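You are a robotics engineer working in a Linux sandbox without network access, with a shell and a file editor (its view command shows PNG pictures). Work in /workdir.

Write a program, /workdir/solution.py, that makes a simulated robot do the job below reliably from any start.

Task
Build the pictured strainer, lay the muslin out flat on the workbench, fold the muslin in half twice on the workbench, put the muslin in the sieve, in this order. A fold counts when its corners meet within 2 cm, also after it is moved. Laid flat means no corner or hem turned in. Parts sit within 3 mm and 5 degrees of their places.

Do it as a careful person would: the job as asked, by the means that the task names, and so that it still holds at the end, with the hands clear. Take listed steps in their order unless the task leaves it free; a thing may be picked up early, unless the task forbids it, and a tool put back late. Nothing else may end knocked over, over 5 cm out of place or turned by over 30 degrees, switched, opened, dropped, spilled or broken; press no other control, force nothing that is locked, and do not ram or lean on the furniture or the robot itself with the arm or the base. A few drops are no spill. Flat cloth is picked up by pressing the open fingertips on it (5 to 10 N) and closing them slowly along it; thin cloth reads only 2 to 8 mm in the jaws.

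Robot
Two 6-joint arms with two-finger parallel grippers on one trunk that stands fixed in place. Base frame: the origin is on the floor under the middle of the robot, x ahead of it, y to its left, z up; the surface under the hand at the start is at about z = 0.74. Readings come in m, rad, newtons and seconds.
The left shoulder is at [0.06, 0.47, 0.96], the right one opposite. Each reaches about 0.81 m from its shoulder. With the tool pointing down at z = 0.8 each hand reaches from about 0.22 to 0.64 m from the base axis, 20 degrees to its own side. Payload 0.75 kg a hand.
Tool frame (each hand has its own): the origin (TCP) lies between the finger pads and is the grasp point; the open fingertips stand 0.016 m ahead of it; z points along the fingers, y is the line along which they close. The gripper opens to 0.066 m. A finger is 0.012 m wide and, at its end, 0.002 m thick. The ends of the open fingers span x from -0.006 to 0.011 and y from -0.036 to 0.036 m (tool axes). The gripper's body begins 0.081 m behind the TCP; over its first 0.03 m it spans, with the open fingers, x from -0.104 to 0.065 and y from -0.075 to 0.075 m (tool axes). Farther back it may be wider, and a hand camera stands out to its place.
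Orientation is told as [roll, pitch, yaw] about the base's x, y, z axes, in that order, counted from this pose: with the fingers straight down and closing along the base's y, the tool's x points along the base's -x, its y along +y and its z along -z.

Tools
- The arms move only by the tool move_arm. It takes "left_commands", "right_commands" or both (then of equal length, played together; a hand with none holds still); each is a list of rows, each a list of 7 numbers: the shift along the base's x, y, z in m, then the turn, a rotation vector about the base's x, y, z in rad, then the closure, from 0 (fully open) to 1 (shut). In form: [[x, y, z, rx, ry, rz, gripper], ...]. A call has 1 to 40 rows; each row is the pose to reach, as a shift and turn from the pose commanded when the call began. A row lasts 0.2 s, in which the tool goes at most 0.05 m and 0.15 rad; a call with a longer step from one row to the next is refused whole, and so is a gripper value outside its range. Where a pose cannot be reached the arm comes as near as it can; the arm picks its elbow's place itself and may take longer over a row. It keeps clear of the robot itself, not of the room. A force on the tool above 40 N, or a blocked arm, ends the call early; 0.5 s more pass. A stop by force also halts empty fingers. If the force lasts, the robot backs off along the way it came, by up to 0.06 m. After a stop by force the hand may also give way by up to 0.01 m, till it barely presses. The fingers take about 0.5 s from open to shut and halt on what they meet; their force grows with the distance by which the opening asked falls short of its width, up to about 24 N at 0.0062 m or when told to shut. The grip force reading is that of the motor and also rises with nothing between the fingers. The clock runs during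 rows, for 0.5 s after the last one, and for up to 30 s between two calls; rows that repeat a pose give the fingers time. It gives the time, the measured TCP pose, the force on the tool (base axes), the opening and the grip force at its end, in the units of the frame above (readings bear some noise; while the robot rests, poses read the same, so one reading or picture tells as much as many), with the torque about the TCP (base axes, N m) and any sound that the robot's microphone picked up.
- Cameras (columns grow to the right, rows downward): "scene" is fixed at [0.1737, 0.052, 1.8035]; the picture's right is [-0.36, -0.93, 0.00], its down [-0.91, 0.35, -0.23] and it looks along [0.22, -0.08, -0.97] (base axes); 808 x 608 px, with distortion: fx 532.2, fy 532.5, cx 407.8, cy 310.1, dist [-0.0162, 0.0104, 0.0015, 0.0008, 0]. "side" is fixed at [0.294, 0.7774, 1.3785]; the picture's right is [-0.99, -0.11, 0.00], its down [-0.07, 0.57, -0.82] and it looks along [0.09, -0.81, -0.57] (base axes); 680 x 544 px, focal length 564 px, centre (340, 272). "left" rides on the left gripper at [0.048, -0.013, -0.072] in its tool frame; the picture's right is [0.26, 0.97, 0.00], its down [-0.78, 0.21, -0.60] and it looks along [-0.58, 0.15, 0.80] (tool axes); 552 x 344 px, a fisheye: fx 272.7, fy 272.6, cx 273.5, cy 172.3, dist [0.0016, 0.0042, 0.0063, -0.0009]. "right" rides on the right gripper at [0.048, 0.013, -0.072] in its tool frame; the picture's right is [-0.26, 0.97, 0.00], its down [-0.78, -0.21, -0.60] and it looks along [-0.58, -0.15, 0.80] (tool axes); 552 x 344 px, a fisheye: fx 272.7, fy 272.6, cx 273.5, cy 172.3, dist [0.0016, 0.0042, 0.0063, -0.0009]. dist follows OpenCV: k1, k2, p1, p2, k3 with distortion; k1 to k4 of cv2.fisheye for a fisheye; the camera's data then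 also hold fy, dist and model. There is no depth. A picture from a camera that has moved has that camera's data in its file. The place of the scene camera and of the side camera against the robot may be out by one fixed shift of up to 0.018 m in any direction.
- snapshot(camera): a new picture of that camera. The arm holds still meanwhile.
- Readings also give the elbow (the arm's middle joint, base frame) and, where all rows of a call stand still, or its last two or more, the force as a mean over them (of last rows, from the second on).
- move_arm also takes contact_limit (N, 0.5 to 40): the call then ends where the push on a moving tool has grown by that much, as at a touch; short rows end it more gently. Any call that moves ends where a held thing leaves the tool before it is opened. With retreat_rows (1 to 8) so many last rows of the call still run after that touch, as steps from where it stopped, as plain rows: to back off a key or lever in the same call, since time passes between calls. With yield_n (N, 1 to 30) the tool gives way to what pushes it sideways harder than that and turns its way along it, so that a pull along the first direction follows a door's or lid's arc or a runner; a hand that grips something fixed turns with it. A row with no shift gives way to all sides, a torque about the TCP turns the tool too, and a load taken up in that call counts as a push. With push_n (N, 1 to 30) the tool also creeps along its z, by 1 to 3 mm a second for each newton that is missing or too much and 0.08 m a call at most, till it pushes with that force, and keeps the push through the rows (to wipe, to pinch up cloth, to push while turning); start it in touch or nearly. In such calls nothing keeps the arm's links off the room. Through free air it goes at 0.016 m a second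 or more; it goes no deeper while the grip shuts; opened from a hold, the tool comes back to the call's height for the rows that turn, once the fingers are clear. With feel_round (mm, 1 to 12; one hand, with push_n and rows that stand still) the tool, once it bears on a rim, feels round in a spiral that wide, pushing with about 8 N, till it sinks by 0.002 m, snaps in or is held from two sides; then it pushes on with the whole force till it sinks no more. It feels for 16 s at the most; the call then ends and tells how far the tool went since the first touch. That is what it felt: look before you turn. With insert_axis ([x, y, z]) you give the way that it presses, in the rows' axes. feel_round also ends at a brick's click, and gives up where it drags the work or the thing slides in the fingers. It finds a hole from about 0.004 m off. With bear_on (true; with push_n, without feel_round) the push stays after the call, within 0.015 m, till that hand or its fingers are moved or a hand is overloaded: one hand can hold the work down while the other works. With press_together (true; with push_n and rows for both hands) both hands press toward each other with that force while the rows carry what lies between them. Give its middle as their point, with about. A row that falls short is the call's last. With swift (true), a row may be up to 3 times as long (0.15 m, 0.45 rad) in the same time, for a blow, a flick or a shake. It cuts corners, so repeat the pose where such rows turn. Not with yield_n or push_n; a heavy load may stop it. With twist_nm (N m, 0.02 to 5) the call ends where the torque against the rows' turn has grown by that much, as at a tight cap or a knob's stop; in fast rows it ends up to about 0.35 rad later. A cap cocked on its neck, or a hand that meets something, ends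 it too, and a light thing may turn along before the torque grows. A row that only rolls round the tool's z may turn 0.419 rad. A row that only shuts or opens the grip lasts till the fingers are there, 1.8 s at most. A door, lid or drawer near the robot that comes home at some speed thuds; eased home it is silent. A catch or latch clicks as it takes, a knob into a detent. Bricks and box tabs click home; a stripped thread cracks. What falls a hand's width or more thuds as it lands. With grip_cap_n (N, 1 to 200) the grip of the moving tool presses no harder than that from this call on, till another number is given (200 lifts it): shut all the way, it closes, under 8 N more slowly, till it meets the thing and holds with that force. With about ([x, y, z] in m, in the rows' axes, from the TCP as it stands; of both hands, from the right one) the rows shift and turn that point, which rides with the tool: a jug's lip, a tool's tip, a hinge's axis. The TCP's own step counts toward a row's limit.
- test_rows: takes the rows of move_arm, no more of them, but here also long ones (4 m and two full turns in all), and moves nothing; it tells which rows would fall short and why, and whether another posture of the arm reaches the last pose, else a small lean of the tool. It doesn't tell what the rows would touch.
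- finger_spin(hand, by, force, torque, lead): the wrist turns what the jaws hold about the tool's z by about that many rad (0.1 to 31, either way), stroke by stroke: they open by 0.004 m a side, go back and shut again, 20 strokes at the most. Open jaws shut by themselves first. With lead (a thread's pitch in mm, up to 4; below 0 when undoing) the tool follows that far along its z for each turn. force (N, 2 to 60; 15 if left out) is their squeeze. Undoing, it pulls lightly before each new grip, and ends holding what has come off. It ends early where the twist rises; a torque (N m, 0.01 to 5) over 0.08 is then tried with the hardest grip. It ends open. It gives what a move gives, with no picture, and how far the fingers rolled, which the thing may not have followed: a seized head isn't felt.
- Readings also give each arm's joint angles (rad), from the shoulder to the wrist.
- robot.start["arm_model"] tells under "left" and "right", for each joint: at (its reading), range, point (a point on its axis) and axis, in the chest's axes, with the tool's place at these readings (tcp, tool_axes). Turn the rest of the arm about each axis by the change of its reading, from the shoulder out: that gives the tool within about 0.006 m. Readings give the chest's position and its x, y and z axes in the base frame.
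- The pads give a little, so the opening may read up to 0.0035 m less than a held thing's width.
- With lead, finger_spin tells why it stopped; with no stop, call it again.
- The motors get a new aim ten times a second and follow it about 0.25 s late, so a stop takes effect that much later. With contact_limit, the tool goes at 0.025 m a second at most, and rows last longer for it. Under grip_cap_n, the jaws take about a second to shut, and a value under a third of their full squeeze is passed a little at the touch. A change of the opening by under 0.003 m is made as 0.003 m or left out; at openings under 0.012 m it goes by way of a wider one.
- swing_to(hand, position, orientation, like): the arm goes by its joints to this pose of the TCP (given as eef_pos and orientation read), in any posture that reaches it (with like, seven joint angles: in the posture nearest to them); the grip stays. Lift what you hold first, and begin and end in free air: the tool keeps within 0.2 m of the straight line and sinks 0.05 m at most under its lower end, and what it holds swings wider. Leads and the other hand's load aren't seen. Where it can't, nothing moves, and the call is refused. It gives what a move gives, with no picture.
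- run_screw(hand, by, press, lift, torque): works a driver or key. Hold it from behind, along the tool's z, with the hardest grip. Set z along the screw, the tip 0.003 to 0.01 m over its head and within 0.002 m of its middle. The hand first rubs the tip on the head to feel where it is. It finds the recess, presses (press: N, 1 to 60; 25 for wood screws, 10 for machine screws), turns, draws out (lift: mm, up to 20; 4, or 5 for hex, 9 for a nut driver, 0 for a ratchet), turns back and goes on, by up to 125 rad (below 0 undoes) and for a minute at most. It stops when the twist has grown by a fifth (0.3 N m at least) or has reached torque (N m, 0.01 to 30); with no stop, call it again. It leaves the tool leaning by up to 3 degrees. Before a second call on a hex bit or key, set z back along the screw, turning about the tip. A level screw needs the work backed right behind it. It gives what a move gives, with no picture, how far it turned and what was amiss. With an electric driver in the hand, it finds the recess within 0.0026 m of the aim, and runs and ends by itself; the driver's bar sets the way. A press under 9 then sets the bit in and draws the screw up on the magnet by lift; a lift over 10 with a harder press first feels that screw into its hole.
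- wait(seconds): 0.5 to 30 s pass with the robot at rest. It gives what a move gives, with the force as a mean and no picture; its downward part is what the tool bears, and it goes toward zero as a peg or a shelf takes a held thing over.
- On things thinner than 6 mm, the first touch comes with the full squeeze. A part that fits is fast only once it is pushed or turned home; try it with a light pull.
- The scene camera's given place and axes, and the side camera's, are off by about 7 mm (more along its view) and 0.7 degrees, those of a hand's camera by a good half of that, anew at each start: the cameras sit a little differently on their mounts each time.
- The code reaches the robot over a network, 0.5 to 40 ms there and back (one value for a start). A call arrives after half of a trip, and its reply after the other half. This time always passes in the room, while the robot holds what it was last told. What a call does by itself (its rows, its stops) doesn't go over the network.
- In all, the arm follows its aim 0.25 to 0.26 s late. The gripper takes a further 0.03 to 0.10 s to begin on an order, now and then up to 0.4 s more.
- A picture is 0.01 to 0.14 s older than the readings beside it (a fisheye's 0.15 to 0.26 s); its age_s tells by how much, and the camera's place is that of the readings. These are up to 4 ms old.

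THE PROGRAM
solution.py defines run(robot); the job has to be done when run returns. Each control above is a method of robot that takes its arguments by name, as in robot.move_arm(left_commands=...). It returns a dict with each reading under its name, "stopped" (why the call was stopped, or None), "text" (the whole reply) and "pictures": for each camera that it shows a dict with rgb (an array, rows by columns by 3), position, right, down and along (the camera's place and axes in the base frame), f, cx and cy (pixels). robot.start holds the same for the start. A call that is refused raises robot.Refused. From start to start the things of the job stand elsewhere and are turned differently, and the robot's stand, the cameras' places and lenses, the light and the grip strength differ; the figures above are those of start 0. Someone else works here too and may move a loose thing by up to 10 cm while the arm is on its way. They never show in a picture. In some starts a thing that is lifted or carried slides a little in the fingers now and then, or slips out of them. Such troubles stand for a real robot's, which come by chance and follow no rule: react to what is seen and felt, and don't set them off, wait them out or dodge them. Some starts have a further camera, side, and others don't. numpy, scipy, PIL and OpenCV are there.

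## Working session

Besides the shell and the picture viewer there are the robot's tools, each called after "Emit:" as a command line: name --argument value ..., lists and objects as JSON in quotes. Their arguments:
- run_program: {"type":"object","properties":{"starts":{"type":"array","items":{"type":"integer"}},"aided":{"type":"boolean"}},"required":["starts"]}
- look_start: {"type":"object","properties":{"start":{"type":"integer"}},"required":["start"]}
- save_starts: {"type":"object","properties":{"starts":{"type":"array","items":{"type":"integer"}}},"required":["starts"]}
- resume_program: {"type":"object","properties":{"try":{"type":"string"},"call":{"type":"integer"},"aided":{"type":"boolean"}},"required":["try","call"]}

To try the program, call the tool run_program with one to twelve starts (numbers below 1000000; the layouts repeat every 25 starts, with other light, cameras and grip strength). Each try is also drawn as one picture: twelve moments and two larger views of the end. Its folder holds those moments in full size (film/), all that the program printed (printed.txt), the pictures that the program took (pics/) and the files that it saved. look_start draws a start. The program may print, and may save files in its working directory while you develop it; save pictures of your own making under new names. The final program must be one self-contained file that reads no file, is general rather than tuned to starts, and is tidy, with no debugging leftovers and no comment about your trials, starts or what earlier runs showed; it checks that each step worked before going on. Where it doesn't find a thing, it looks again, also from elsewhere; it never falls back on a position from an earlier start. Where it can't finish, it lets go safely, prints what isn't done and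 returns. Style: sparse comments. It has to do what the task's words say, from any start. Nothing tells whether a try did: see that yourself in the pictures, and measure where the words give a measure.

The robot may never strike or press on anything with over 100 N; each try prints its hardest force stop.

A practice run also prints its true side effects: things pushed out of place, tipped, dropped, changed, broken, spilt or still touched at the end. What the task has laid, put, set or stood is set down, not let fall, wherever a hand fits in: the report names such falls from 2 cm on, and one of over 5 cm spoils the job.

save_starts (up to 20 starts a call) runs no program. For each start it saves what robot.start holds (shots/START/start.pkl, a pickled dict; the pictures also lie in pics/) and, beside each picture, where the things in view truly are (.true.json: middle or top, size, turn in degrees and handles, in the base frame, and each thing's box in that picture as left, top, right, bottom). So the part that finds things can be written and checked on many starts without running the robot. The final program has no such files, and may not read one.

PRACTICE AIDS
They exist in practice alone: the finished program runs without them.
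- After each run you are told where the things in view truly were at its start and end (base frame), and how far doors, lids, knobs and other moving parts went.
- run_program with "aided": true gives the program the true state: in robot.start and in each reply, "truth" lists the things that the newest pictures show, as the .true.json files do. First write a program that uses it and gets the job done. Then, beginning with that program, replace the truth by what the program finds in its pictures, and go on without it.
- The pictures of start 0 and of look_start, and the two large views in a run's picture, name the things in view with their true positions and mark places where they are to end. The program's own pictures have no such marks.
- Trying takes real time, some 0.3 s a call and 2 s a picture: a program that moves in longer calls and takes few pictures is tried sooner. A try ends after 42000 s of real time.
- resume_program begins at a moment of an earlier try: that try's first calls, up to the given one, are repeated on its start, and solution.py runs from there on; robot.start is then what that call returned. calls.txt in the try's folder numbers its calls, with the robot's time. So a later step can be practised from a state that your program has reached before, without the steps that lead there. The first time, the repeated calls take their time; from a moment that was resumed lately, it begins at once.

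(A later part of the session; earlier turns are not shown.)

```bash
cd /workdir && cat src/cloth.py src/job.py src/fold.py
```

```text
SIDE = 0.272


def cross(a, b):
    return a[..., 0] * b[..., 1] - a[..., 1] * b[..., 0]


def creamy(view):
    """How much each pixel looks like the muslin rather than the bench, the wood or the robot."""
    a, b, light = tints(view).transpose(2, 0, 1)
    return ramp(a, 0.04, 0.18) * ramp(a - 0.5 * b, 0.44, 0.36) * ramp(light - 3 * b, -1.1, -0.7)


def largest(mask):
    labels, n = ndimage.label(cv2.morphologyEx(mask.astype(np.uint8), cv2.MORPH_OPEN, np.ones((3, 3), np.uint8)))
    return ndimage.binary_fill_holes(labels == 1 + np.argmax(np.bincount(labels.ravel())[1:])) if n else None


class Corner:
    """A point of a silhouette, the direction into the cloth, and the angle that the outline turns by there."""

    def __init__(self, p, inward, turn=np.pi / 2):
        self.p, self.inward, self.turn = p, inward, turn


class Patch:
    """The muslin's silhouette, as an anticlockwise line of points a millimetre apart; free marks those beside bare bench."""

    def __init__(self, plan, mask, bare):
        self.plan, self.mask, self.area = plan, mask.astype(np.float32), mask.sum() * plan.step ** 2
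        self.middle = plan.world(np.argwhere(mask).mean(0)[::-1])
        rim = max(cv2.findContours(mask.astype(np.uint8), cv2.RETR_EXTERNAL, cv2.CHAIN_APPROX_NONE)[0], key=len)[:, 0]
        rim = ndimage.gaussian_filter1d(plan.world(rim), 1.5, axis=0, mode='wrap')
        rim = rim if cross(rim, np.roll(rim, -1, 0)).sum() > 0 else rim[::-1]
        rim = np.vstack([rim, rim[:1]])
        run = np.r_[0, np.cumsum(norm(np.diff(rim, axis=0)))]
        self.rim = np.stack([np.interp(np.arange(0, run[-1], 0.001), run, rim[:, k]) for k in (0, 1)], -1)
        self.along = unit(np.roll(self.rim, -4, 0) - np.roll(self.rim, 4, 0))
        outside = self.rim + 0.005 * self.along[:, ::-1] * [1, -1]
        self.free = sample(bare.astype(np.float32), plan.cell(outside)[None], cv2.BORDER_CONSTANT)[0] > 0.5

    def corners(self, n=15, least=0.5):
        back, ahead = np.roll(self.rim, n, 0) - self.rim, np.roll(self.rim, -n, 0) - self.rim
        turn = np.arctan2(cross(-back, ahead), np.sum(-back * ahead, -1))
        peaks = np.flatnonzero((turn == ndimage.maximum_filter1d(turn, 2 * n - 5, mode='wrap')) & (turn > least))
        return [Corner(self.rim[i], unit(unit(back[i]) + unit(ahead[i])), turn[i]) for i in peaks]

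    def edge(self, a, b, reach, trim=0.15):
        """The points of the outline that run along the middle of a line."""
        way = unit(b - a)
        share = (self.rim - a) @ way / norm(b - a)
        return self.rim[self.free & (np.abs(share - 0.5) < 0.5 - trim) & (np.abs(cross(way, self.rim - a)) < reach) & (self.along @ way > 0.8)]

    def quad(self, first):
        """Where the four sides would meet if they ran on straight, anticlockwise from the corner that lies furthest one way."""
        box = cv2.boxPoints(cv2.minAreaRect(np.float32(self.rim * 1000))).astype(float) / 1000
        box = box if cross(box[1] - box[0], box[2] - box[1]) > 0 else box[::-1]
        box, lines = np.roll(box, -np.argmax(box @ first), 0), []
        for a, b in zip(box, np.roll(box, -1, 0)):
            points = self.edge(a, b, 0.05)
            fit = cv2.fitLine(np.float32((points if len(points) > 30 else np.array([a, b])) * 1000), cv2.DIST_L1, 0, 0.01, 0.01).ravel()
            lines.append((fit[2:].astype(float) / 1000, fit[:2].astype(float)))
        return np.array([p + d * cross(q - p, e) / cross(d, e) for (p, d), (q, e) in zip(lines, lines[-1:] + lines[:-1])])

    def square(self, first):
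        """The square that the cloth would fill if it lay flat, anticlockwise from the corner that lies furthest one way."""
        rim, out = self.rim[::3], self.along[::3, ::-1] * [1, -1]

        def place(axis):
            s = rim @ axis
            ends = s.min() + SIDE / 2, s.max() - SIDE / 2
            middles = np.arange(min(ends) - 0.02, max(ends) + 0.02, 0.002)
            beyond = np.abs(s - middles[:, None]) - SIDE / 2
            score = np.sum((np.abs(out @ axis) > 0.97) * np.exp(-(beyond / 0.004) ** 2) - (beyond > 0.007), 1)
            return score.max(), middles[np.argmax(score)] * axis

        angles = np.radians(np.arange(180))
        scores, middles = zip(*map(place, toward(angles).T))
        k = np.argmax(np.add(scores[:90], scores[90:]))
        middle, axes = middles[k] + middles[k + 90], SIDE / 2 * toward(angles[[k, k + 90]]).T

        def shape(x):
            return np.array([[1 + x[3], x[5] + x[2]], [x[5] - x[2], 1 + x[4]]]) @ axes

        def beyond(x):
            return (np.abs((rim - middle - x[:2]) @ inv(shape(x))).max(1) - 1) * SIDE / 2

        x, _ = solve(beyond, np.zeros(6), [0.01, 0.01, 0.05, 0.01, 0.01, 0.006], np.full(len(rim), 8e3), 0.005)
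        box = middle + x[:2] + np.array([[1, 1], [-1, 1], [-1, -1], [1, -1]]) @ shape(x)
        return np.roll(box, -np.argmax(box @ first), 0)

    def flaws(self, box):
        """For each corner of a box, the side of a square as large as what the cloth lacks or has too much in that quarter."""
        cells = np.stack(np.meshgrid(*[np.arange(-0.02, 0.5 * SIDE, 0.001)] * 2), -1)
        depth, out = cells.min(-1), []
        for k, p in enumerate(box):
            sides = box[[k - 1, k - 3]] - p
            filled = sample(self.mask, self.plan.cell(p + cells @ unit(sides)), cv2.BORDER_CONSTANT)
            wrong = (1 - filled) * (depth > 0.003 + 0.02 * cells.max(-1)) + filled * (depth < -0.005)
            out.append(0.001 * np.sqrt(np.sum(wrong * np.all(cells < norm(sides) / 2, -1))))
        return np.array(out)

    def tip(self, p, inward):
        """The outermost point of the outline along a line through p."""
        return Corner(self.rim[np.argmin((self.rim - p) @ inward + 0.7 * np.abs(cross(inward, self.rim - p)))], inward)

    def tips(self, quad):
        return [self.tip(p, unit(unit(quad[k - 1] - p) + unit(quad[k - 3] - p))) for k, p in enumerate(quad)]


class Job:
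    def __init__(self, robot):
        self.rig = Rig(robot)
        self.left, self.right = self.rig.arms
        self.stand = self.board = None

    def rest(self, arm):
        return frame(rotz(arm.side * 0.2) @ DOWN, [0.22, arm.side * 0.55, 1.1])

    def park(self, *arms):
        arms = [arm for arm in arms or self.rig.arms if apart(arm.pose, self.rest(arm))[0] > 0.03 or not arm.synced]
        paths = {arm: [shifted(arm.pose, max(1.0 - arm.p[2], 0) * UP), self.rest(arm)] for arm in arms if arm.synced or arm.p[2] < 0.97}
        if paths:
            self.rig.move(paths, step=0.048)
        for arm in arms:
            if not arm.synced:
                self.rig.swing(arm, self.rest(arm))

    def calibrate(self):
        for _ in range(3):
            self.park()
            self.rig.scene_pose = None
            scene = self.rig.look()
            stand, seen = find_stand(scene)
            if seen < 0.45:
                continue
            survey = Survey(self.rig, scene, stand)
            for arm in self.rig.arms:
                good = survey.calibrate(arm)
                self.park(arm)
                if not good:
                    break
            else:
                self.stand, self.board = survey.part(0, survey.x), survey.part(1, survey.x)
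                self.survey = survey
                return
        raise Failure('the drip stand was not found')

    def relocate(self):
        """Parks the hands and follows the stand and the board if they have been moved."""
        self.park()
        view = self.rig.look()
        near = locate(view, STAND_EDGES, flat(self.stand), BOARD, 0.009, 0.06)
        stand, seen = near if near[1] > 0.55 else max(near, find_stand(view), key=lambda fit: fit[1])
        if seen > 0.4 and norm(apply(stand, STAND_EDGES.points) - apply(self.stand, STAND_EDGES.points)).max() > 0.003:
            self.stand = stand
        board, sure = locate(view, BOARD_EDGES, flat(self.board), BOARD, 0.009, 0.06)
        if sure < 0.5:
            board, sure = locate(view, BOARD_EDGES, flat(self.stand @ BOARD_FROM_STAND), BOARD, 0.03, 0.15)
        trace_build('relocate', seen, sure, (stand - self.stand)[:2, 3] * 1000, (board - self.board)[:2, 3] * 1000)
        if sure > 0.5 and apart(board, self.board)[0] > 0.003:
            self.board = board


class Grip:
    """Where a hand took the cloth, its closing line into the cloth, and the yaw that has it square to the held edge."""

    def __init__(self, p, e, square):
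        self.p, self.e, self.square = p, e, square


class Folder:
    NEAR, FAR, EDGE, END = -0.232, 0.17, -0.12, -0.55

    def __init__(self, job):
        self.job, self.rig = job, job.rig
        self.left, self.right = job.rig.arms
        self.bench = job.board @ inv(BOARD_FROM_STAND)
        self.ahead, self.leftward = self.bench[:2, 0], self.bench[:2, 1]
        self.plan = Plan(self.bench[:2, 3] + [-0.34, -0.66], self.bench[:2, 3] + [0.28, -0.02], 0.001)
        u, w = self.local(self.plan.grid()).transpose(2, 0, 1)
        self.zone = (u > self.NEAR) & (u < self.FAR) & (w < self.EDGE) & (w > self.END)
        self.hands = Hands(self.rig, self.obstacles())
        self.home = self.choose_home()
        self.grips = {}

    def world(self, uw):
        return apply(self.bench, at(uw, 0.0))[..., :2]

    def local(self, xy):
        return apply(inv(self.bench), at(xy, 0.0))[..., :2]

    def obstacles(self):
        tall = SEAT - BOARD + SIEVE_TALL
        strainer = [square(SIEVE, z, STEP, n=16).points for z in (tall, tall - 0.024, tall - 0.048, 0.02)]
        strainer += [[[a * 0.1, b * 0.1, z] for a in (-1, 1) for b in (-1, 1) for z in np.arange(0.03, 0.11, 0.015)]]
        around = [np.linspace([self.NEAR, self.END, 0.045], [self.FAR, self.END, 0.045], 30), np.linspace([-0.18, -0.06, 0.012], [-0.18, 0.18, 0.012], 16)]
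        around += [np.linspace([self.FAR + 0.02 + 0.3 * z, self.END, z], [self.FAR + 0.02 + 0.3 * z, 0.1, z], 40) for z in (0.05, 0.12, 0.19, 0.26)]
        return np.vstack([apply(self.job.stand, np.vstack(strainer)), apply(self.bench, np.vstack(around))])

    def choose_home(self):
        """Where the muslin's near left corner is to lie, so that both hands get to their places."""
        u, w = np.meshgrid(np.arange(self.NEAR + 0.016, -0.16, 0.004), np.arange(self.END + SIDE + 0.04, self.EDGE - 0.02, 0.004))
        A = self.world(np.stack([u, w], -1).reshape(-1, 2))
        needs = ((self.left, 0, 0.68), (self.left, SIDE * self.ahead, 0.775), (self.left, -0.5 * SIDE * self.leftward, 0.765),
                 (self.right, SIDE * self.ahead, 0.69))
        spare = np.min([reach - norm(A + d - arm.shoulder[:2]) for arm, d, reach in needs], 0)
        return A[np.argmax(np.minimum(spare, 0) - 0.1 * norm(A - self.world([-0.195, -0.18])) - np.maximum(0.25 - A[:, 0], 0))]

    def patch(self, view, plan, zone, height):
        mask = largest((plan.draw(view, BENCH + height, creamy(view)) > 0.5) & zone)
        bare = plan.draw(view, BENCH + height, ramp(tints(view)[..., 0], 0.13, 0.07))
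        return None if mask is None else Patch(plan, mask, bare)

    def see(self, tag=''):
        return self.patch(self.rig.look(None, tag), self.plan, self.zone, 0.003)

    def see_corner(self, arm, corner):
        """The corner as the hand's camera shows it from close above."""
        view, plan = self.rig.look(arm, 'above'), Plan(corner.p - 0.06, corner.p + 0.06, 0.0005)
        patch = self.patch(view, plan, plan.draw(view, BENCH + 0.002, 1 - fingers(view)) > 0, 0.002)
        if patch is None:
            return corner
        seen = patch.tip(corner.p, corner.inward)
        i = np.argmin(norm(patch.rim - seen.p))
        good = norm(seen.p - corner.p) < (0.012 if corner.turn == np.pi / 2 else 0.006) and patch.free[np.arange(i - 5, i + 6) % len(patch.free)].mean() > 0.7
        return seen if good else corner

    def wish(self, arm, xy, height, yaw=None, **options):
        """Fingertips over a place, leaning a little away from the other hand."""
        yaw = arm.bearing(xy) if yaw is None else yaw
        facing = self.facing(arm, xy)
        return Wish(at(xy, BENCH + height), yaw, 0.25 * np.cos(yaw - facing) * toward(yaw), **options)

    def facing(self, arm, xy):
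        return heading(toward(arm.bearing(xy)) - 0.5 * arm.side * self.leftward)

    def visit(self, poses, height=0.07, **options):
        """Takes empty hands to poses, over the top of whatever is in the way."""
        routes = {}
        for arm, T in poses.items():
            a, b = arm.tip, tip_of(T)
            path = self.local(a + np.linspace(0, 1, 20)[:, None] * (b - a))
            z = BENCH + (0.22 if np.any((path[:, 1] > -0.15) & (path[:, 0] > -0.2)) and norm(b - a) > 0.06 else height)
            routes[arm] = [at(a, max(a[2], z)), at(b, max(b[2], z))], T
        return self.hands.travel(routes, 0.048, **options)

    def withdraw(self, *arms):
        spots = {self.left: self.world([-0.25, 0.11]), self.right: self.world([-0.15, -0.58])}
        poses = self.hands.stances({arm: self.wish(arm, spots[arm], 0.25) for arm in arms or self.rig.arms})
        self.visit(poses, 0.1, grip=0.2)
        for arm, T in poses.items():
            if not arm.synced:
                self.rig.swing(arm, T)

    def aim(self, T, corner, depth):
        """T shifted to where the inner finger is to press near a corner, and the closing line into the cloth."""
        e = T[:2, 1] * np.sign(T[:2, 1] @ corner.inward + 1e-9)
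        return shifted(T, at(corner.p + depth * unit(corner.inward + e) - tip_of(T)[:2], 0.0)), at(e, 0.0)

    def grasps(self, corners, closing, depth):
        wishes = {}
        for arm, c in corners.items():
            turn = np.clip(wrap(heading(closing) - heading(c.inward)), -0.7, 0.7)
            p, facing = c.p + depth * toward(heading(c.inward) + turn / 2), self.facing(arm, c.p)
            yaw = facing + wrap(heading(c.inward) + turn - np.pi / 2 - facing, np.pi)
            wishes[arm] = self.wish(arm, p, 0, yaw, level=True, turns=(-1.05 - turn, 1.05 - turn), flip=True)
        return {arm: self.aim(T, corners[arm], depth) for arm, T in self.hands.stances(wishes, True).items()}

    def can_pinch(self, corners, closing):
        try:
            return bool(self.grasps(corners, closing, 0.026))
        except Failure:
            return False

    def pinch(self, corners, closing, depth, layers):
        """Presses one finger on each corner and the other on the bench beside it, and shuts them."""
        rig, gap, follow = self.rig, depth + 0.009, self.follow
        grasps = self.grasps(corners, closing, depth)
        self.visit({arm: shifted(T, 0.03 * UP - 0.02 * at(T[:2, 2], 0.0) - gap / 2 * e) for arm, (T, e) in grasps.items()}, grip=0.2)
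        for arm, corner in corners.items():
            T, e = self.aim(grasps[arm][0], self.see_corner(arm, corner), depth)
            yaw = arm.bearing(T[:3, 3]) + wrap(yaw_and_tilt(T)[0] - arm.bearing(T[:3, 3]))
            self.grips[arm] = Grip(tip_of(T)[:2], e, yaw + wrap(heading(closing) - heading(e)))
            R = rot(-(0.0005 + 0.0013 * layers) / gap * np.cross(UP, e)) @ T[:3, :3]
            grasps[arm] = frame(R, tip_of(T) - TIP * R[:, 2]), e
        rig.move({arm: [shifted(T, z * UP - gap / 2 * e) for z in (0.02, 0.004)] for arm, (T, e) in grasps.items()}, 0.02, grip=1 - gap / GAPE)
        push = np.r_[0, 0.5, np.ones(9), 0.3][:, None] * -6.0 * UP
        shut = np.r_[0, 0, 0, np.linspace(0, 1, 7)[1:], 1, 1, 1]
        rig.play({arm: [shifted(T, (follow * s - 1) * gap / 2 * e) for s in shut] for arm, (T, e) in grasps.items()},
                 {arm: 1 - (1 - shut) * gap / GAPE for arm in grasps}, {arm: push for arm in grasps}, dogged=True)
        rig.move({arm: [shifted(T, 0.012 * UP)] for arm, (T, e) in grasps.items()}, 0.012, dogged=True, gain=0)
        for arm in grasps: rig.look(arm, 'pinched')
        dev_pinch(self, grasps)

    def holds(self, arm):
        return arm.grip == 1 and arm.width > 0.001

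    def take(self, corners, closing, depth=0.024, layers=1):
        for more in (0.0, 0.006, 0.016):
            try:
                self.pinch(corners, closing, depth + more, layers)
            except Failure:
                return False
            corners = {arm: c for arm, c in corners.items() if not self.holds(arm)}
            if not corners:
                return True
            self.release(*corners)
        return False

    def release(self, *arms):
        """Opens the hands away from the cloth, so that its tips fall outward."""
        track = [(0.004, 0), (0.008, 0), (0.008, 0), (0.012, 0.01), (0.015, 0.04)]
        outward = {arm: at(unit(arm.pose[:2, 1]), 0.0) * -np.sign(arm.pose[:2, 1] @ self.grips[arm].e[:2]) for arm in arms}
        self.rig.play({arm: [shifted(arm.pose, d * outward[arm] + z * UP) for d, z in track] for arm in arms},
                      {arm: [1 - 0.024 / GAPE] * len(track) for arm in arms}, gain=0, dogged=True)

    def lead(self, tracks, step=0.035, ends=None, **options):
        """Leads hands that hold cloth through places over the bench; tells whether they still hold it."""
        ends = ends or self.hands.stances({arm: self.wish(arm, way[-1][:2], way[-1][2], self.grips[arm].square, level=way[-1][2] < 0.03)
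                                           for arm, way in tracks.items()})
        self.hands.travel({arm: ([p + BENCH * UP for p in way[:-1]], ends[arm]) for arm, way in tracks.items()}, step, **options)
        return all(map(self.holds, tracks))

    def draw(self, starts, way, track, step=0.03, **options):
        """Leads hands along a track of distances from their starts along a way, and heights."""
        return self.lead({arm: [at(p + d * way, h) for d, h in track] for arm, p in starts.items()}, step, **options)

    def hoist(self, places, height):
        """Lifts the held cloth to hang over some places, and lets it come to rest."""
        return self.lead({arm: [at(arm.tip, 0.03), at(0.6 * arm.tip[:2] + 0.4 * p, 0.7 * height), at(p, height)] for arm, p in places.items()}, rest=4)

    def put_down(self):
        """Lays whatever still hangs from the hands on the bench, and lets go."""
        arms = [arm for arm in self.rig.arms if arm.grip == 1]
        spots = {self.left: self.home + 0.02 * (self.ahead - self.leftward), self.right: self.home + 0.02 * self.ahead - 0.22 * self.leftward}
        if any(arm.tip[2] > BENCH + 0.03 for arm in arms):
            self.lead({arm: [at(spots[arm], 0.015)] for arm in arms})
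        if arms:
            self.release(*arms)
        self.withdraw()

    def fetch(self, corner):
        """Drags a corner to where the left hand gets at it."""
        arm = self.right
        if self.take({arm: corner}, corner.inward):
            self.lead({arm: [at(arm.tip, 0.025), at(self.home + 0.03 * (self.ahead - self.leftward), 0.015)]})

    def lay(self):
        """Hangs the cloth from both hands and draws it out over the bench toward the robot."""
        ends = {self.left: self.home + 0.02 * self.ahead - 0.012 * self.leftward, self.right: self.home + 0.02 * self.ahead - (SIDE - 0.014) * self.leftward}
        length = SIDE - 0.018
        drag = max([0.0] + [d for d in np.arange(0, 0.07, 0.005) if norm(ends[self.left] + (length + d) * self.ahead - self.left.shoulder[:2]) < 0.8
                            and self.local(ends[self.left])[0] + length + d < self.FAR - 0.03])
        if self.hoist({arm: p + (length + drag) * self.ahead for arm, p in ends.items()}, length + 0.03):
            dev_hang(self, drag)
            self.draw(ends, self.ahead, [(length + drag, length + 0.008), (length + 0.5 * drag - 0.01, length - 0.006), (length - 0.02, length - 0.02),
                                         (0.3 * length, 0.33 * length), (0.02, 0.024), (0, 0.012)])

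    def flatness(self, patch):
        """The quad round the cloth, its tips, how far each tip is turned in, and whether it all lies flat."""
        quad = patch.quad(self.leftward - self.ahead)
        tips = patch.tips(quad)
        lack = np.array([(c.p - p) @ c.inward for c, p in zip(tips, quad)])
        sides = norm(quad - np.roll(quad, 1, 0))
        return quad, tips, lack, patch.area > 0.93 * SIDE ** 2 and sides.min() > SIDE - 0.02 and lack.max() < 0.014

    def spread(self, patch):
        left, right = self.rig.arms
        if patch.area > 0.6 * SIDE ** 2:
            first, second = self.flatness(patch)[1][:2]
        else:
            corners = patch.corners()
            first = max(corners, key=lambda c: c.p @ (0.5 * self.leftward - 0.85 * self.ahead) + 0.012 * c.turn)
            second = max(corners, key=lambda c: -c.p @ self.leftward + 0.004 * c.turn)
        if not self.can_pinch({left: first}, self.ahead):
            return self.fetch(first)
        if self.can_pinch({left: first, right: second}, self.ahead):
            held = self.take({left: first, right: second}, self.ahead)
        else:
            held = self.take({left: first}, self.ahead) and self.lead({left: [at(self.home + 0.01 * self.ahead, 0.015)]})
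            if held:
                second = max(self.see('second').corners(), key=lambda c: -c.p @ self.leftward + 0.004 * c.turn)
                held = self.take({right: second}, self.ahead)
        if held:
            self.lay()

    def flatten(self, tries=8):
        for _ in range(tries):
            patch = self.see('state')
            dev_state(self, patch)
            if self.flatness(patch)[3]:
                break
            self.spread(patch)
            self.put_down()
        return self.see('flat')

    def hem(self, a, b, way):
        """Where the two ends of the lower layer's hem have come to lie, given where they should."""
        patch = self.see('half')
        a, b = (a, b) if cross(b - a, way) > 0 else (b, a)
        rows, misses, mid = [], [], (a + b) / 2
        for p, q in ((a, b), (b, b + 0.1 * way), (a + 0.1 * way, a)):
            points, normal = patch.edge(p, q, 0.045), unit(q - p)[::-1] * [-1, 1]
            rows += [[*normal, cross(x - mid, normal)] for x in points]
            misses += list((points - p) @ normal)
        self.hem_count = len(rows)
        if len(rows) < 20:
            return lambda p: p
        x, _ = solve(lambda x: np.array(rows) @ x - misses, np.zeros(3), [0.02, 0.02, 0.04], np.full(len(rows), 2e4), 0.02, 2)
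        x, _ = solve(lambda x: np.array(rows) @ x - misses, x, [0.02, 0.02, 0.04], np.full(len(rows), 2e4), 0.005)
        return lambda p: p + x[:2] + x[2] * (p - mid)[..., ::-1] * [-1, 1]

    def fold(self, patch, k, across, way, layers):
        """Lifts the edge from the near left corner to corner k, lays the lower half of the cloth down and the upper half back on it."""
        left, right = self.rig.arms
        quad, tips = self.flatness(patch)[:2]
        edge = unit(quad[k] - quad[0])
        inward = edge[::-1] * [-1, 1] * np.sign(cross(across, way))
        length = (norm(quad[-k] - quad[0]) + norm(quad[2] - quad[k])) / 2
        if not self.take({left: tips[0], right: tips[k]}, inward, 0.024, layers):
            return False
        inset = {arm: (self.grips[arm].p - quad[0]) @ np.array([edge, inward]).T for arm in (left, right)}
        ends = {arm: self.home + a * across + b * way for arm, (a, b) in inset.items()}
        places = {arm: self.home + a * across for arm, (a, b) in inset.items()}
        drop, half = length - np.mean([b for a, b in inset.values()]), length / 2
        for arm in ends:
            self.grips[arm].square += wrap(heading(way) - heading(inward))
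        grasped = {arm: yaw_and_tilt(arm.pose) for arm in ends}
        if not self.hoist({arm: p - 0.012 * way for arm, p in places.items()}, drop + 0.025):
            return False
        dev_hang(self, 0)
        if not self.draw(places, way, [(-0.012, drop + 0.004), (0.002, drop - 0.006), (0.025, drop - 0.022), (half + 0.006, drop - half)], 0.025):
            return False
        hem = np.array([self.home, self.home + norm(quad[k] - quad[0]) * across])
        moved = self.hem(*hem, way)
        dev_half(self, hem, moved(hem), across, way)
        ends = {arm: moved(p) for arm, p in ends.items()}
        poses = self.hands.stances({arm: Wish(at(p, BENCH + 0.008 + 0.003 * layers), *grasped[arm], level=True) for arm, p in ends.items()})
        return self.draw(ends, way, [(0.55 * half, 0.62 * half), (0.018, 0.026), (0, 0.01)], 0.025, ends=poses)

    def sieve_ways(self, arm, grip, length):
        """Ways to lay hanging cloth in the sieve: cost, direction, and the hand's poses at the start and at the end."""
        middle, mesh = self.job.stand[:2, 3], SEAT + MESH - BENCH
        for k in range(4):
            way = toward(heading(self.job.stand[:, 0]) + k * np.pi / 2)
            yaw = arm.bearing(middle) + wrap(grip.square + heading(-way) - heading(grip.e) - arm.bearing(middle))
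            try:
                start = self.hands.stances({arm: self.wish(arm, middle - 0.075 * way, mesh + length + 0.01, yaw)}, True)
                cost = self.hands.cost
                end = self.hands.stances({arm: self.wish(arm, middle + (length - 0.068) * way, mesh + 0.012, yaw, level=True, turns=(-0.5, 0.5))}, True)
                yield cost + self.hands.cost + 0.3 * abs(yaw - grip.square), way, start, end
            except Failure:
                pass

    def carry(self, patch):
        """Takes the packet by the middle of its last fold and lays it in the sieve."""
        quad = self.flatness(patch)[0]
        inward = unit(quad[3] - quad[2])[::-1] * [-1, 1]
        spine = patch.tip((quad[2] + quad[3]) / 2, inward)
        middle, mesh, length = self.job.stand[:2, 3], SEAT + MESH - BENCH, SIDE / 2 - 0.02
        arms = [arm for arm in (self.right, self.left) if norm(middle - arm.shoulder[:2]) < 0.74 and self.can_pinch({arm: spine}, inward)]
        if not arms or not self.take({arms[0]: spine}, inward, 0.028, 4):
            return False
        arm = arms[0]
        self.grips[arm].e = at(inward, 0.0)
        _, way, start, end = min(self.sieve_ways(arm, self.grips[arm], length), key=lambda o: o[0])
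        top, first = mesh + length + 0.06, middle - 0.075 * way
        print('carry', arm.name, way.round(1))
        if not self.lead({arm: [at(arm.tip[:2] + 0.05 * inward, 0.08), at(arm.tip[:2] + 0.07 * inward, top), at(first, top), at(first, top)]}, ends=start, rest=4):
            return False
        dev_hang(self, 0)
        self.draw({arm: first}, way, [(0.012, mesh + length - 0.006), (0.6 * length, mesh + 0.45 * length), (length + 0.007, mesh + 0.012)], 0.025, ends=end)
        self.grips[arm].e = at(-way, 0.0)
        self.release(arm)
        return True
```

```bash
cd /workdir && cat src/dev.py src/exp14.py src/exp16.py src/exp17.py; cat cl.sh; cat bl.sh; cat raw.py crops.py
```

```text
import pickle, os
np.set_printoptions(linewidth=200, suppress=True, precision=4)
LOG=[]
KNOWN={}
def print(*a):
    with open('log.txt','a') as f: f.write(' '.join(str(x) for x in a)+'\n')
def note_truth(T):
    legs=[t for t in T if t['name']=='bamboo leg']
    if legs: KNOWN['legs']=legs
    KNOWN.update({t['name']:t for t in T[::-1]})
_look=Rig.look
def look(self,arm=None,tag=''):
    name=arm.name if arm else 'scene'
    r=self.robot.snapshot(camera=name);T=r.get('truth') or []
    if not KNOWN: note_truth(self.robot.start.get('truth') or [])
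    note_truth(T)
    view=View(r['pictures'][name])
    if arm: view.pose=arm.pose@arm.mount
    elif self.scene_pose is not None: view.pose=self.scene_pose
    import sys
    tag=tag or sys._getframe(1).f_code.co_name
    LOG.append(1);view.number=len(LOG);view.truth=T
    state={a.name:dict(pose=a.pose,q=a.q,errors=a.errors,mount=a.mount,width=a.width) for a in self.arms}
    pickle.dump((name,tag,dict(r['pictures'][name],pose=view.pose,state=state,calls=CALLS[0]),T),open('snap%03d.pkl'%len(LOG),'wb'))
    return view
Rig.look=look
def side(rig,tag=''):
    try: r=rig.robot.snapshot(camera='side')
    except rig.robot.Refused: return
    LOG.append(1);pickle.dump(('side',tag,r['pictures']['side'],r.get('truth') or []),open('snap%03d.pkl'%len(LOG),'wb'))
CALLS=[0]
_take=Rig.take
def take(self,reply):
    self.clock=reply['clock']
    import re,sys
    where=[]
    fr=sys._getframe(1)
    while fr: where.append(fr.f_code.co_name);fr=fr.f_back
    where='<'.join(w for w in where if w not in('send','play','move','go','travel','run','<module>'))[:28]
    if reply['stopped']: print('   STOP',round(reply['clock'],1),where,reply['stopped'][8:52])
    for m in re.findall(r'(\w+) hand out of reach[^(]*\(([^)]*)',reply['text']): print('   SHORT',round(reply['clock'],1),where,m[0],m[1][:30])
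    return _take(self,reply)
Rig.take=take
def save_state(job,name='state.pkl'):
    pickle.dump(dict(arms={a.name:(a.errors,a.mount,a.nominal) for a in job.rig.arms},scene=job.rig.scene_pose,stand=job.stand,board=job.board,known=KNOWN),open(name,'wb'))
def load_state(job,name):
    d=pickle.load(open(name,'rb'))
    for a in job.rig.arms: a.errors,a.mount,a.nominal=d['arms'][a.name]
    job.rig.scene_pose,job.stand,job.board=d['scene'],d['stand'],d['board'];KNOWN.update(d['known'])
def true_stand():
    s=KNOWN['drip stand'];return level([*s['centre'][:2],np.radians(s['yaw']+90)],BOARD)
def dev_leg(b,view,corner):
    if 'legs' not in KNOWN: return ''
    S=true_stand();want=np.array([corner[0]*.0875,corner[1]*.0875,SOCKET_FLOOR+LEG/2])
    d,t=min(((apply(inv(S),t['centre'])-want,t['tilt']) for t in KNOWN['legs']),key=lambda x:norm(x[0]))
    return 'TRUE',(d*1000).round(1),t
def dev_sieve(b,view):
    t=[t for t in view.truth if t['name']=='sieve' and 'centre' in t]
    if not t: return ''
    t=t[0];S=true_stand()
    return 'TRUE',(apply(inv(S),t['centre'])*1000).round(1),t['tilt'],wrap(t['yaw']-KNOWN['drip stand']['yaw'],90),t['foot_top_z']

def start_no():
    import re
    return int(re.search(r'start(\d+)',os.getcwd())[1])
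def quick(job):
    name=f'/workdir/states/{start_no()}.pkl'
    if os.path.exists(name): load_state(job,name);job.park()
    else: job.calibrate();save_state(job)
def mus():
    m=KNOWN['muslin'];return np.array(m['own_corners']),m.get('lies_open')
def true_corners(f):
    G=f.job.stand@inv(true_stand());c=apply(G,mus()[0]);c[:,2]=mus()[0][:,2];return c
def try_build(job):
    job.calibrate();save_state(job)
    b=Builder(job)
    try: b.legs();b.sieve()
    except Failure as e:
        print('FAIL',e);job.rig.jaws({a:0.06 for a in job.rig.arms});job.park()
    save_state(job,'built.pkl')
    print('end',job.rig.clock)
def mm(x): return np.round(np.asarray(x)*1000).astype(int)

def ordered(f):
    c=true_corners(f);loc=f.local(c[:,:2]);return c[[int(np.argmax(loc@d)) for d in ([-1,1],[-1,-1],[1,-1],[1,1])]]
def dev_pinch(f,grasps):
    c=true_corners(f)
    print('  pinch',*[f'{a.name[0]} w{a.width*1000:.1f} tip{np.sort(mm(norm(c-a.tip)))[:2]} e{np.degrees(heading(e)-heading(f.ahead)):.0f}' for a,(T,e) in grasps.items()],'#',len(LOG))
def dev_hang(f,drag):
    f.see('hang');side(f.rig,'hang');c=true_corners(f)
    print('  hang',round(f.rig.clock),'drag',mm(drag),'z',mm(np.sort(c[:,2])-BENCH),*[f'{a.name[0]} w{a.width*1000:.1f} h{mm(a.tip[2]-BENCH)}' for a in f.rig.arms if a.grip==1])
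def dev_state(f,patch):
    quad,tips,lack,ok=f.flatness(patch);c=ordered(f)
    if patch.area<.5*SIDE**2: return print('state',round(f.rig.clock),'open',mus()[1],'#',len(LOG))
    print('state',round(f.rig.clock),'open',mus()[1],'area',round(patch.area/SIDE**2,2),'sides',mm(norm(quad-np.roll(quad,-1,0))),'lack',mm(lack),'true',mm([(x[:2]-p)@t.inward for x,p,t in zip(c,quad,tips)]),'z',mm(c[:,2]-BENCH),ok,'#',len(LOG))
def dev_half(f,hem,seen,across,way):
    side(f.rig,'half');c=true_corners(f);B=np.array([across,way]).T;low=c[np.argsort(c[:,2])[:2]];low=low[np.argsort(low[:,:2]@across)]
    print('  half n',f.hem_count,'seen',mm((seen-f.home)@B).ravel(),'true',mm((low[:,:2]-f.home)@B).ravel(),'#',len(LOG))
def dev_tips(f,tag):
    p=f.see(tag);c=true_corners(f);loc=f.local(c[:,:2])-f.local(f.home)
    print(tag.upper(),round(f.rig.clock),*[mm([*x,z-BENCH]) for x,z in sorted(zip(loc,c[:,2]),key=lambda t:t[0][0])],'gaps',np.sort(mm(norm(c[:,None]-c)[np.triu_indices(4,1)])),'#',len(LOG))
    return p
def trace_build(*a):
    with open('build.txt','a') as f: f.write(' '.join(str(x) for x in a)+'\n')
DEV_ASIDE=[0,0,0,0]

def run(robot):
    job=Job(robot);rig=job.rig
    job.calibrate();save_state(job)
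    b=Builder(job)
    try: b.legs();b.sieve()
    except Failure as e:
        print('FAIL',e);return
    save_state(job,'built.pkl');print('built',round(rig.clock))
    cloth(job)
def cloth(job):
    f=Folder(job);f.follow=float(start_no()%2);rig=job.rig
    print('home',mm(f.local(f.home)),'follow',f.follow)
    try:
        f.withdraw()
        patch=f.flatten(3)
        dev_state(f,patch)
        if patch.area<.8*SIDE**2: return
        ok=f.fold(patch,3,f.ahead,-f.leftward,1);f.put_down();patch=dev_tips(f,'fold1')
        if not ok: return
        ok=f.fold(patch,1,-f.leftward,f.ahead,2);f.put_down();patch=dev_tips(f,'fold2')
        if not ok: return
        ok=f.carry(patch);job.park();dev_tips(f,'end')
    except Failure as e:
        import traceback;print('FAIL',e,f.hands.why,[x.name for x in traceback.extract_tb(e.__traceback__)])

def put(T,xy,z=0.0): return shifted(T,at(xy-tip_of(T)[:2],z))
def plough(f,arm,a,b,lean):
    far=max((a,b),key=lambda p:norm(p-arm.shoulder[:2]));out=[]
    yaw=arm.bearing(far)
    w=Wish(at(far+0.02*unit(far-arm.shoulder[:2]),BENCH),yaw,lean*unit(b-a))
    y,t=yaw_and_tilt(f.hands.stances({arm:w})[arm])
    return [f.hands.stances({arm:Wish(at(p,BENCH),y,t)})[arm] for p in (a,b)]
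def stroke(f,arm,a,b,N=0.0,h=0.0045):
    rig=f.rig;A,B=plough(f,arm,a,b,0.0 if N else 0.5);n=int(np.ceil(norm(b-a)/0.012));way=at(unit(b-a),0.0);g=1-0.014/GAPE
    f.visit({arm:shifted(A,0.04*UP-0.03*at(A[:2,2],0.0))},0.05,grip=0.0);rig.look(arm,'before')
    rig.move({arm:[shifted(A,0.03*UP),shifted(A,0.02*UP),shifted(A,h*UP)]},0.012,grip=g)
    line=[between(A,B,k/n) for k in range(1,n+1)]
    if N: rig.play({arm:[A]*3+line+[B]},None,{arm:[0*UP,-N/2*UP,-N*UP]+[-N*UP+0.6*N*way]*n+[-N*UP]},dogged=True)
    else: rig.play({arm:[shifted(T,h*UP) for T in line]},dogged=True,gain=0)
    miss=mm([(arm.p-B[:3,3])@way,arm.p[2]-B[2,3]]);rig.look(arm,'stroked')
    rig.move({arm:[shifted(B,0.03*UP)]},0.015,dogged=True,gain=0)
    return miss
def ideal(f,patch):
    c=true_corners(f);best=None
    for i in range(4):
        a,b=c[i,:2],c[(i+1)%4,:2];e=unit(b-a);n=e[::-1]*[-1,1];n=n*np.sign(n@(patch.middle-a))
        for o in (a,b-.266*e):
            q=np.roll(np.array([o,o+.266*e,o+.266*(e+n),o+.266*n]),i,0)
            loc=(patch.rim-q.mean(0))@np.array([e,n]).T;d=np.abs(loc).max(1)-.136
            s=np.sum(np.abs(d)<.005)-2*np.sum(d>.008)
            if best is None or s>best[0]: best=s,q
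    q=best[1]
    for _ in range(5):
        e,n=unit(q[1]-q[0]),unit(q[3]-q[0]);m=q.mean(0);loc=(patch.rim-m)@np.array([e,n]).T;k=np.abs(loc).argmax(1)
        nor=np.array([e,n])[k]*np.sign(loc[np.arange(len(k)),k])[:,None];d=np.abs(loc).max(1)-.136;w=np.where(d>0,1/(1+(d/.01)**2),1/(1+(d/.003)**2)**2)
        A=np.c_[nor,cross(patch.rim-m,nor)];x=np.linalg.solve(A.T@(A*w[:,None])+1e-3*np.eye(3),A.T@(w*d));q=m+x[:2]+(q-m)@spin(2,x[2])[:2,:2].T
    o=[int(np.argmax(f.local(q)@d)) for d in ([-1,1],[-1,-1],[1,-1],[1,1])]
    q,c=q[o],c[o];d=norm(c[:,:2]-q);rim=np.array([norm(patch.rim-p[:2]).min() for p in c])
    kind=['ok' if d[k]<.013 else 'top' if c[k,2]>BENCH+.0045 and rim[k]>.005 else 'pleat' if rim[k]<=.007 and (patch.tip(q[k],unit(q.mean(0)-q[k])).p-c[k,:2])@unit(q[k]-q.mean(0))<.008 else 'top' if c[k,2]>BENCH+.0045 else 'under' for k in range(4)]
    return q,c,d,kind
def lay2(self):
    ends={self.left:self.home+0.02*self.ahead-0.012*self.leftward,self.right:self.home+0.02*self.ahead-(SIDE-0.014)*self.leftward}
    length=SIDE-0.018;self.lays+=1;rig=self.rig
    drag=max([0.0]+[d for d in np.arange(0,0.07,0.005) if norm(ends[self.left]+(length+d)*self.ahead-self.left.shoulder[:2])<0.8 and self.local(ends[self.left])[0]+length+d<self.FAR-0.03])
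    ok=self.hoist({arm:p+(length+drag)*self.ahead for arm,p in ends.items()},length+0.025)
    for arm in ends: self.grips[arm].e=at(self.ahead,0.0)
    if not ok: return
    dev_hang(self,drag)
    if self.shake:
        d=-at(self.ahead,0.0)*0.11
        rig.play({a:[shifted(a.pose,d*s) for s in (1,1,0,0,1,0,1,0,0,0,0,0,0,0,0,0)] for a in ends},gain=0,swift=True);dev_hang(self,-1)
    fast=(self.lays+start_no())%2
    if fast:
        self.draw(ends,self.ahead,[(0.55*length+0.4*drag,0.62*length),(0.04,0.05)],0.13,swift=True,gain=0)
        self.draw(ends,self.ahead,[(0.02,0.024),(0,0.012)])
    else: self.draw(ends,self.ahead,[(length+drag-0.01,length),(0.025,0.024),(0,0.012)])
    print('  laid','fast' if fast else 'slow',[self.holds(a) for a in ends])
Folder.lay=lay2
def flip(f,patch):
    tips=f.flatness(patch)[1];L,R=f.rig.arms
    if not f.can_pinch({L:tips[0],R:tips[3]},-f.leftward): print('  cannot flip');return f.spread(patch)
    if f.take({L:tips[0],R:tips[3]},-f.leftward):
        for a in (L,R): f.grips[a].square-=np.pi/2
        print('  FLIP');f.lay()
def run(robot):
    job=Job(robot);quick(job)
    f=Folder(job);f.follow=0.5;rig=job.rig;f.lays=0;f.shake=start_no() in (2,7,14,20)
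    f.hands.obstacles=np.vstack([f.hands.obstacles,apply(f.bench,[[-0.161,w,z] for w in (-.03,.03,.09,.15) for z in np.arange(0.02,0.13,0.02)])])
    try:
        f.withdraw();strokes=0
        while rig.clock<230:
            patch=f.see('state')
            if patch.area<.6*SIDE**2:
                print('state',round(rig.clock),mus()[1],'#',len(LOG))
                f.spread(f.patch(rig.look(None,'x'),f.plan,f.zone,0.01));f.put_down();strokes=0;continue
            q,c,d,kind=ideal(f,patch)
            print('state',round(rig.clock),mus()[1],*[f'{k}{mm(x)}z{mm(p[2]-BENCH)}' for k,x,p in zip(kind,d,c)],'#',len(LOG))
            todo=[k for k in np.argsort(-d) if kind[k] in('top','pleat')]
            if todo and strokes<4 and ('under' not in kind or kind[todo[0]]=='top' and strokes<2):
                k=todo[0];strokes+=1;inw=unit(q.mean(0)-q[k]);way=unit(c[k,:2]-q[k])
                if kind[k]=='top': m=stroke(f,f.right,c[k,:2]+0.012*way+0.018*inw,q[k]-0.012*way+0.018*inw)
                else: m=stroke(f,f.right,c[k,:2]+0.016*inw,q[k]+0.010*inw,3.0)
                print('  stroke',k,kind[k],m);f.withdraw(f.right)
            else:
                flip(f,patch);f.put_down();strokes=0
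        patch=f.see('state');q,c,d,kind=ideal(f,patch)
        print('state',round(rig.clock),mus()[1],*[f'{k}{mm(x)}z{mm(p[2]-BENCH)}' for k,x,p in zip(kind,d,c)],'#',len(LOG))
    except Failure as e:
        import traceback;print('FAIL',e,f.hands.why,[x.name for x in traceback.extract_tb(e.__traceback__)])

def run(robot):
    DEV_ASIDE[:]=np.array([[0,0,0,0],[.002,-.002,.002,-.002],[-.002,.002,-.002,.002]])[{1:0,3:0,9:0,13:1,15:2,17:1,18:2,19:1,4:2}.get(start_no(),0)]
    job=Job(robot)
    try_build(job)
#!/bin/bash
r=$1; shift
for s in "$@"; do echo "== $s"; grep -vE "STOP|SHORT" /workdir/runs/${r}_start$s/log.txt | sed -E 's/np.int64//g; s/ +/ /g; s/\[ /[/g; s/ (l|r) w([0-9.]+) h[0-9]+//g; s/tip\[([0-9]+) [0-9]+\]/t\1/g; s/\[True, True\]//; s/ drag//; s/ # /#/; s/^ //' | tr '\n' ';' | sed 's/;state/\nS/g'; echo; done
#!/bin/bash
for d in /workdir/runs/$1_*; do echo -n "${d##*start}:"; sed 's/[][]/ /g' $d/build.txt | awk '/^corner/{printf " |%s%s ",substr($4,1,1),$5} /hover/{printf "h"} /probe/{printf "P%.0f",$4} /felt/{printf "f%.0f",$4} /caged/{printf "c%.0f",$3} /^  seen/{printf "s%.2f ",$2} /down/{printf "d%.0f",$4} /planted/{printf " ok%.1f",$2} /^sieve/{printf " |S"} /^relocate/{printf " R"} /watch/{printf "w"} / end/{s=$0;gsub(/array|TRUE|[(),\047]/,"",s);gsub(/ +/," ",s);printf "\n   %s",s}'; echo; grep -h "FAIL\|STOP" $d/log.txt | head -3; done
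import sys
from devlib import *
# raw.py cols scale run k k k ... [run k ...]
cols=int(sys.argv[1]);sc=float(sys.argv[2]);ims=[];lab=[]
for a in sys.argv[3:]:
    if '_' in a: run=a;continue
    v=vw(run,int(a));im=v.rgb[...,::-1].copy();m=muslin(v.truth)
    if v.cam in('left','right'): im=im[::-1,::-1].copy()
    elif m:
        u=v.project(np.array(m['centre']));x,y=int(np.clip(u[0]-138,0,v.w-276)),int(np.clip(u[1]-86,0,v.h-172))
        if v.cam=='side': x,y=int(np.clip(u[0]-184,0,v.w-368)),int(np.clip(u[1]-115,0,v.h-230));im=cv2.resize(im[y:y+230,x:x+368],(552,344),interpolation=cv2.INTER_CUBIC)
        else: im=cv2.resize(im[y:y+172,x:x+276],(552,344),interpolation=cv2.INTER_CUBIC)
    else: im=cv2.resize(im,(552,344))
    ims.append(im);lab.append(f'{run[4:]} {a} {v.cam} {v.tag}')
sheet(ims,cols,'/workdir/v/a.png',sc,lab)
import sys
from devlib import *
# crops.py cols size half run k k ... : crops round the true corner nearest to the hand (hand views), upright
cols=int(sys.argv[1]);size=int(sys.argv[2]);half=int(sys.argv[3]);ims=[];lab=[]
for a in sys.argv[4:]:
    if '_' in a: run=a;continue
    v=vw(run,int(a));m=muslin(v.truth);tip=apply(v.state[v.cam]['pose'],[0,0,TIP])
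    if v.tag.startswith('w'): tip=apply(v.state['left' if v.cam=='right' else 'right']['pose'],[0,0,TIP])
    c=np.array(m['own_corners']) if m else tip[None];p=c[np.argmin(norm(c-tip))]
    u=v.project(p if not v.tag.startswith('w') else at(tip,BENCH+0.008));x,y=int(np.clip(u[0]-half,0,v.w-2*half)),int(np.clip(u[1]-half,0,v.h-2*half))
    im=v.rgb[y:y+2*half,x:x+2*half][::-1,::-1,::-1].astype(np.float32);im=255*(im/np.percentile(im,99.5)).clip(0,1)**0.75
    ims.append(cv2.resize(im.astype(np.uint8),(size,size),interpolation=cv2.INTER_CUBIC));lab.append(f'{run[9:]} {a} {v.tag}')
sheet(ims,cols,'/workdir/v/a.png',1.0,lab)
```

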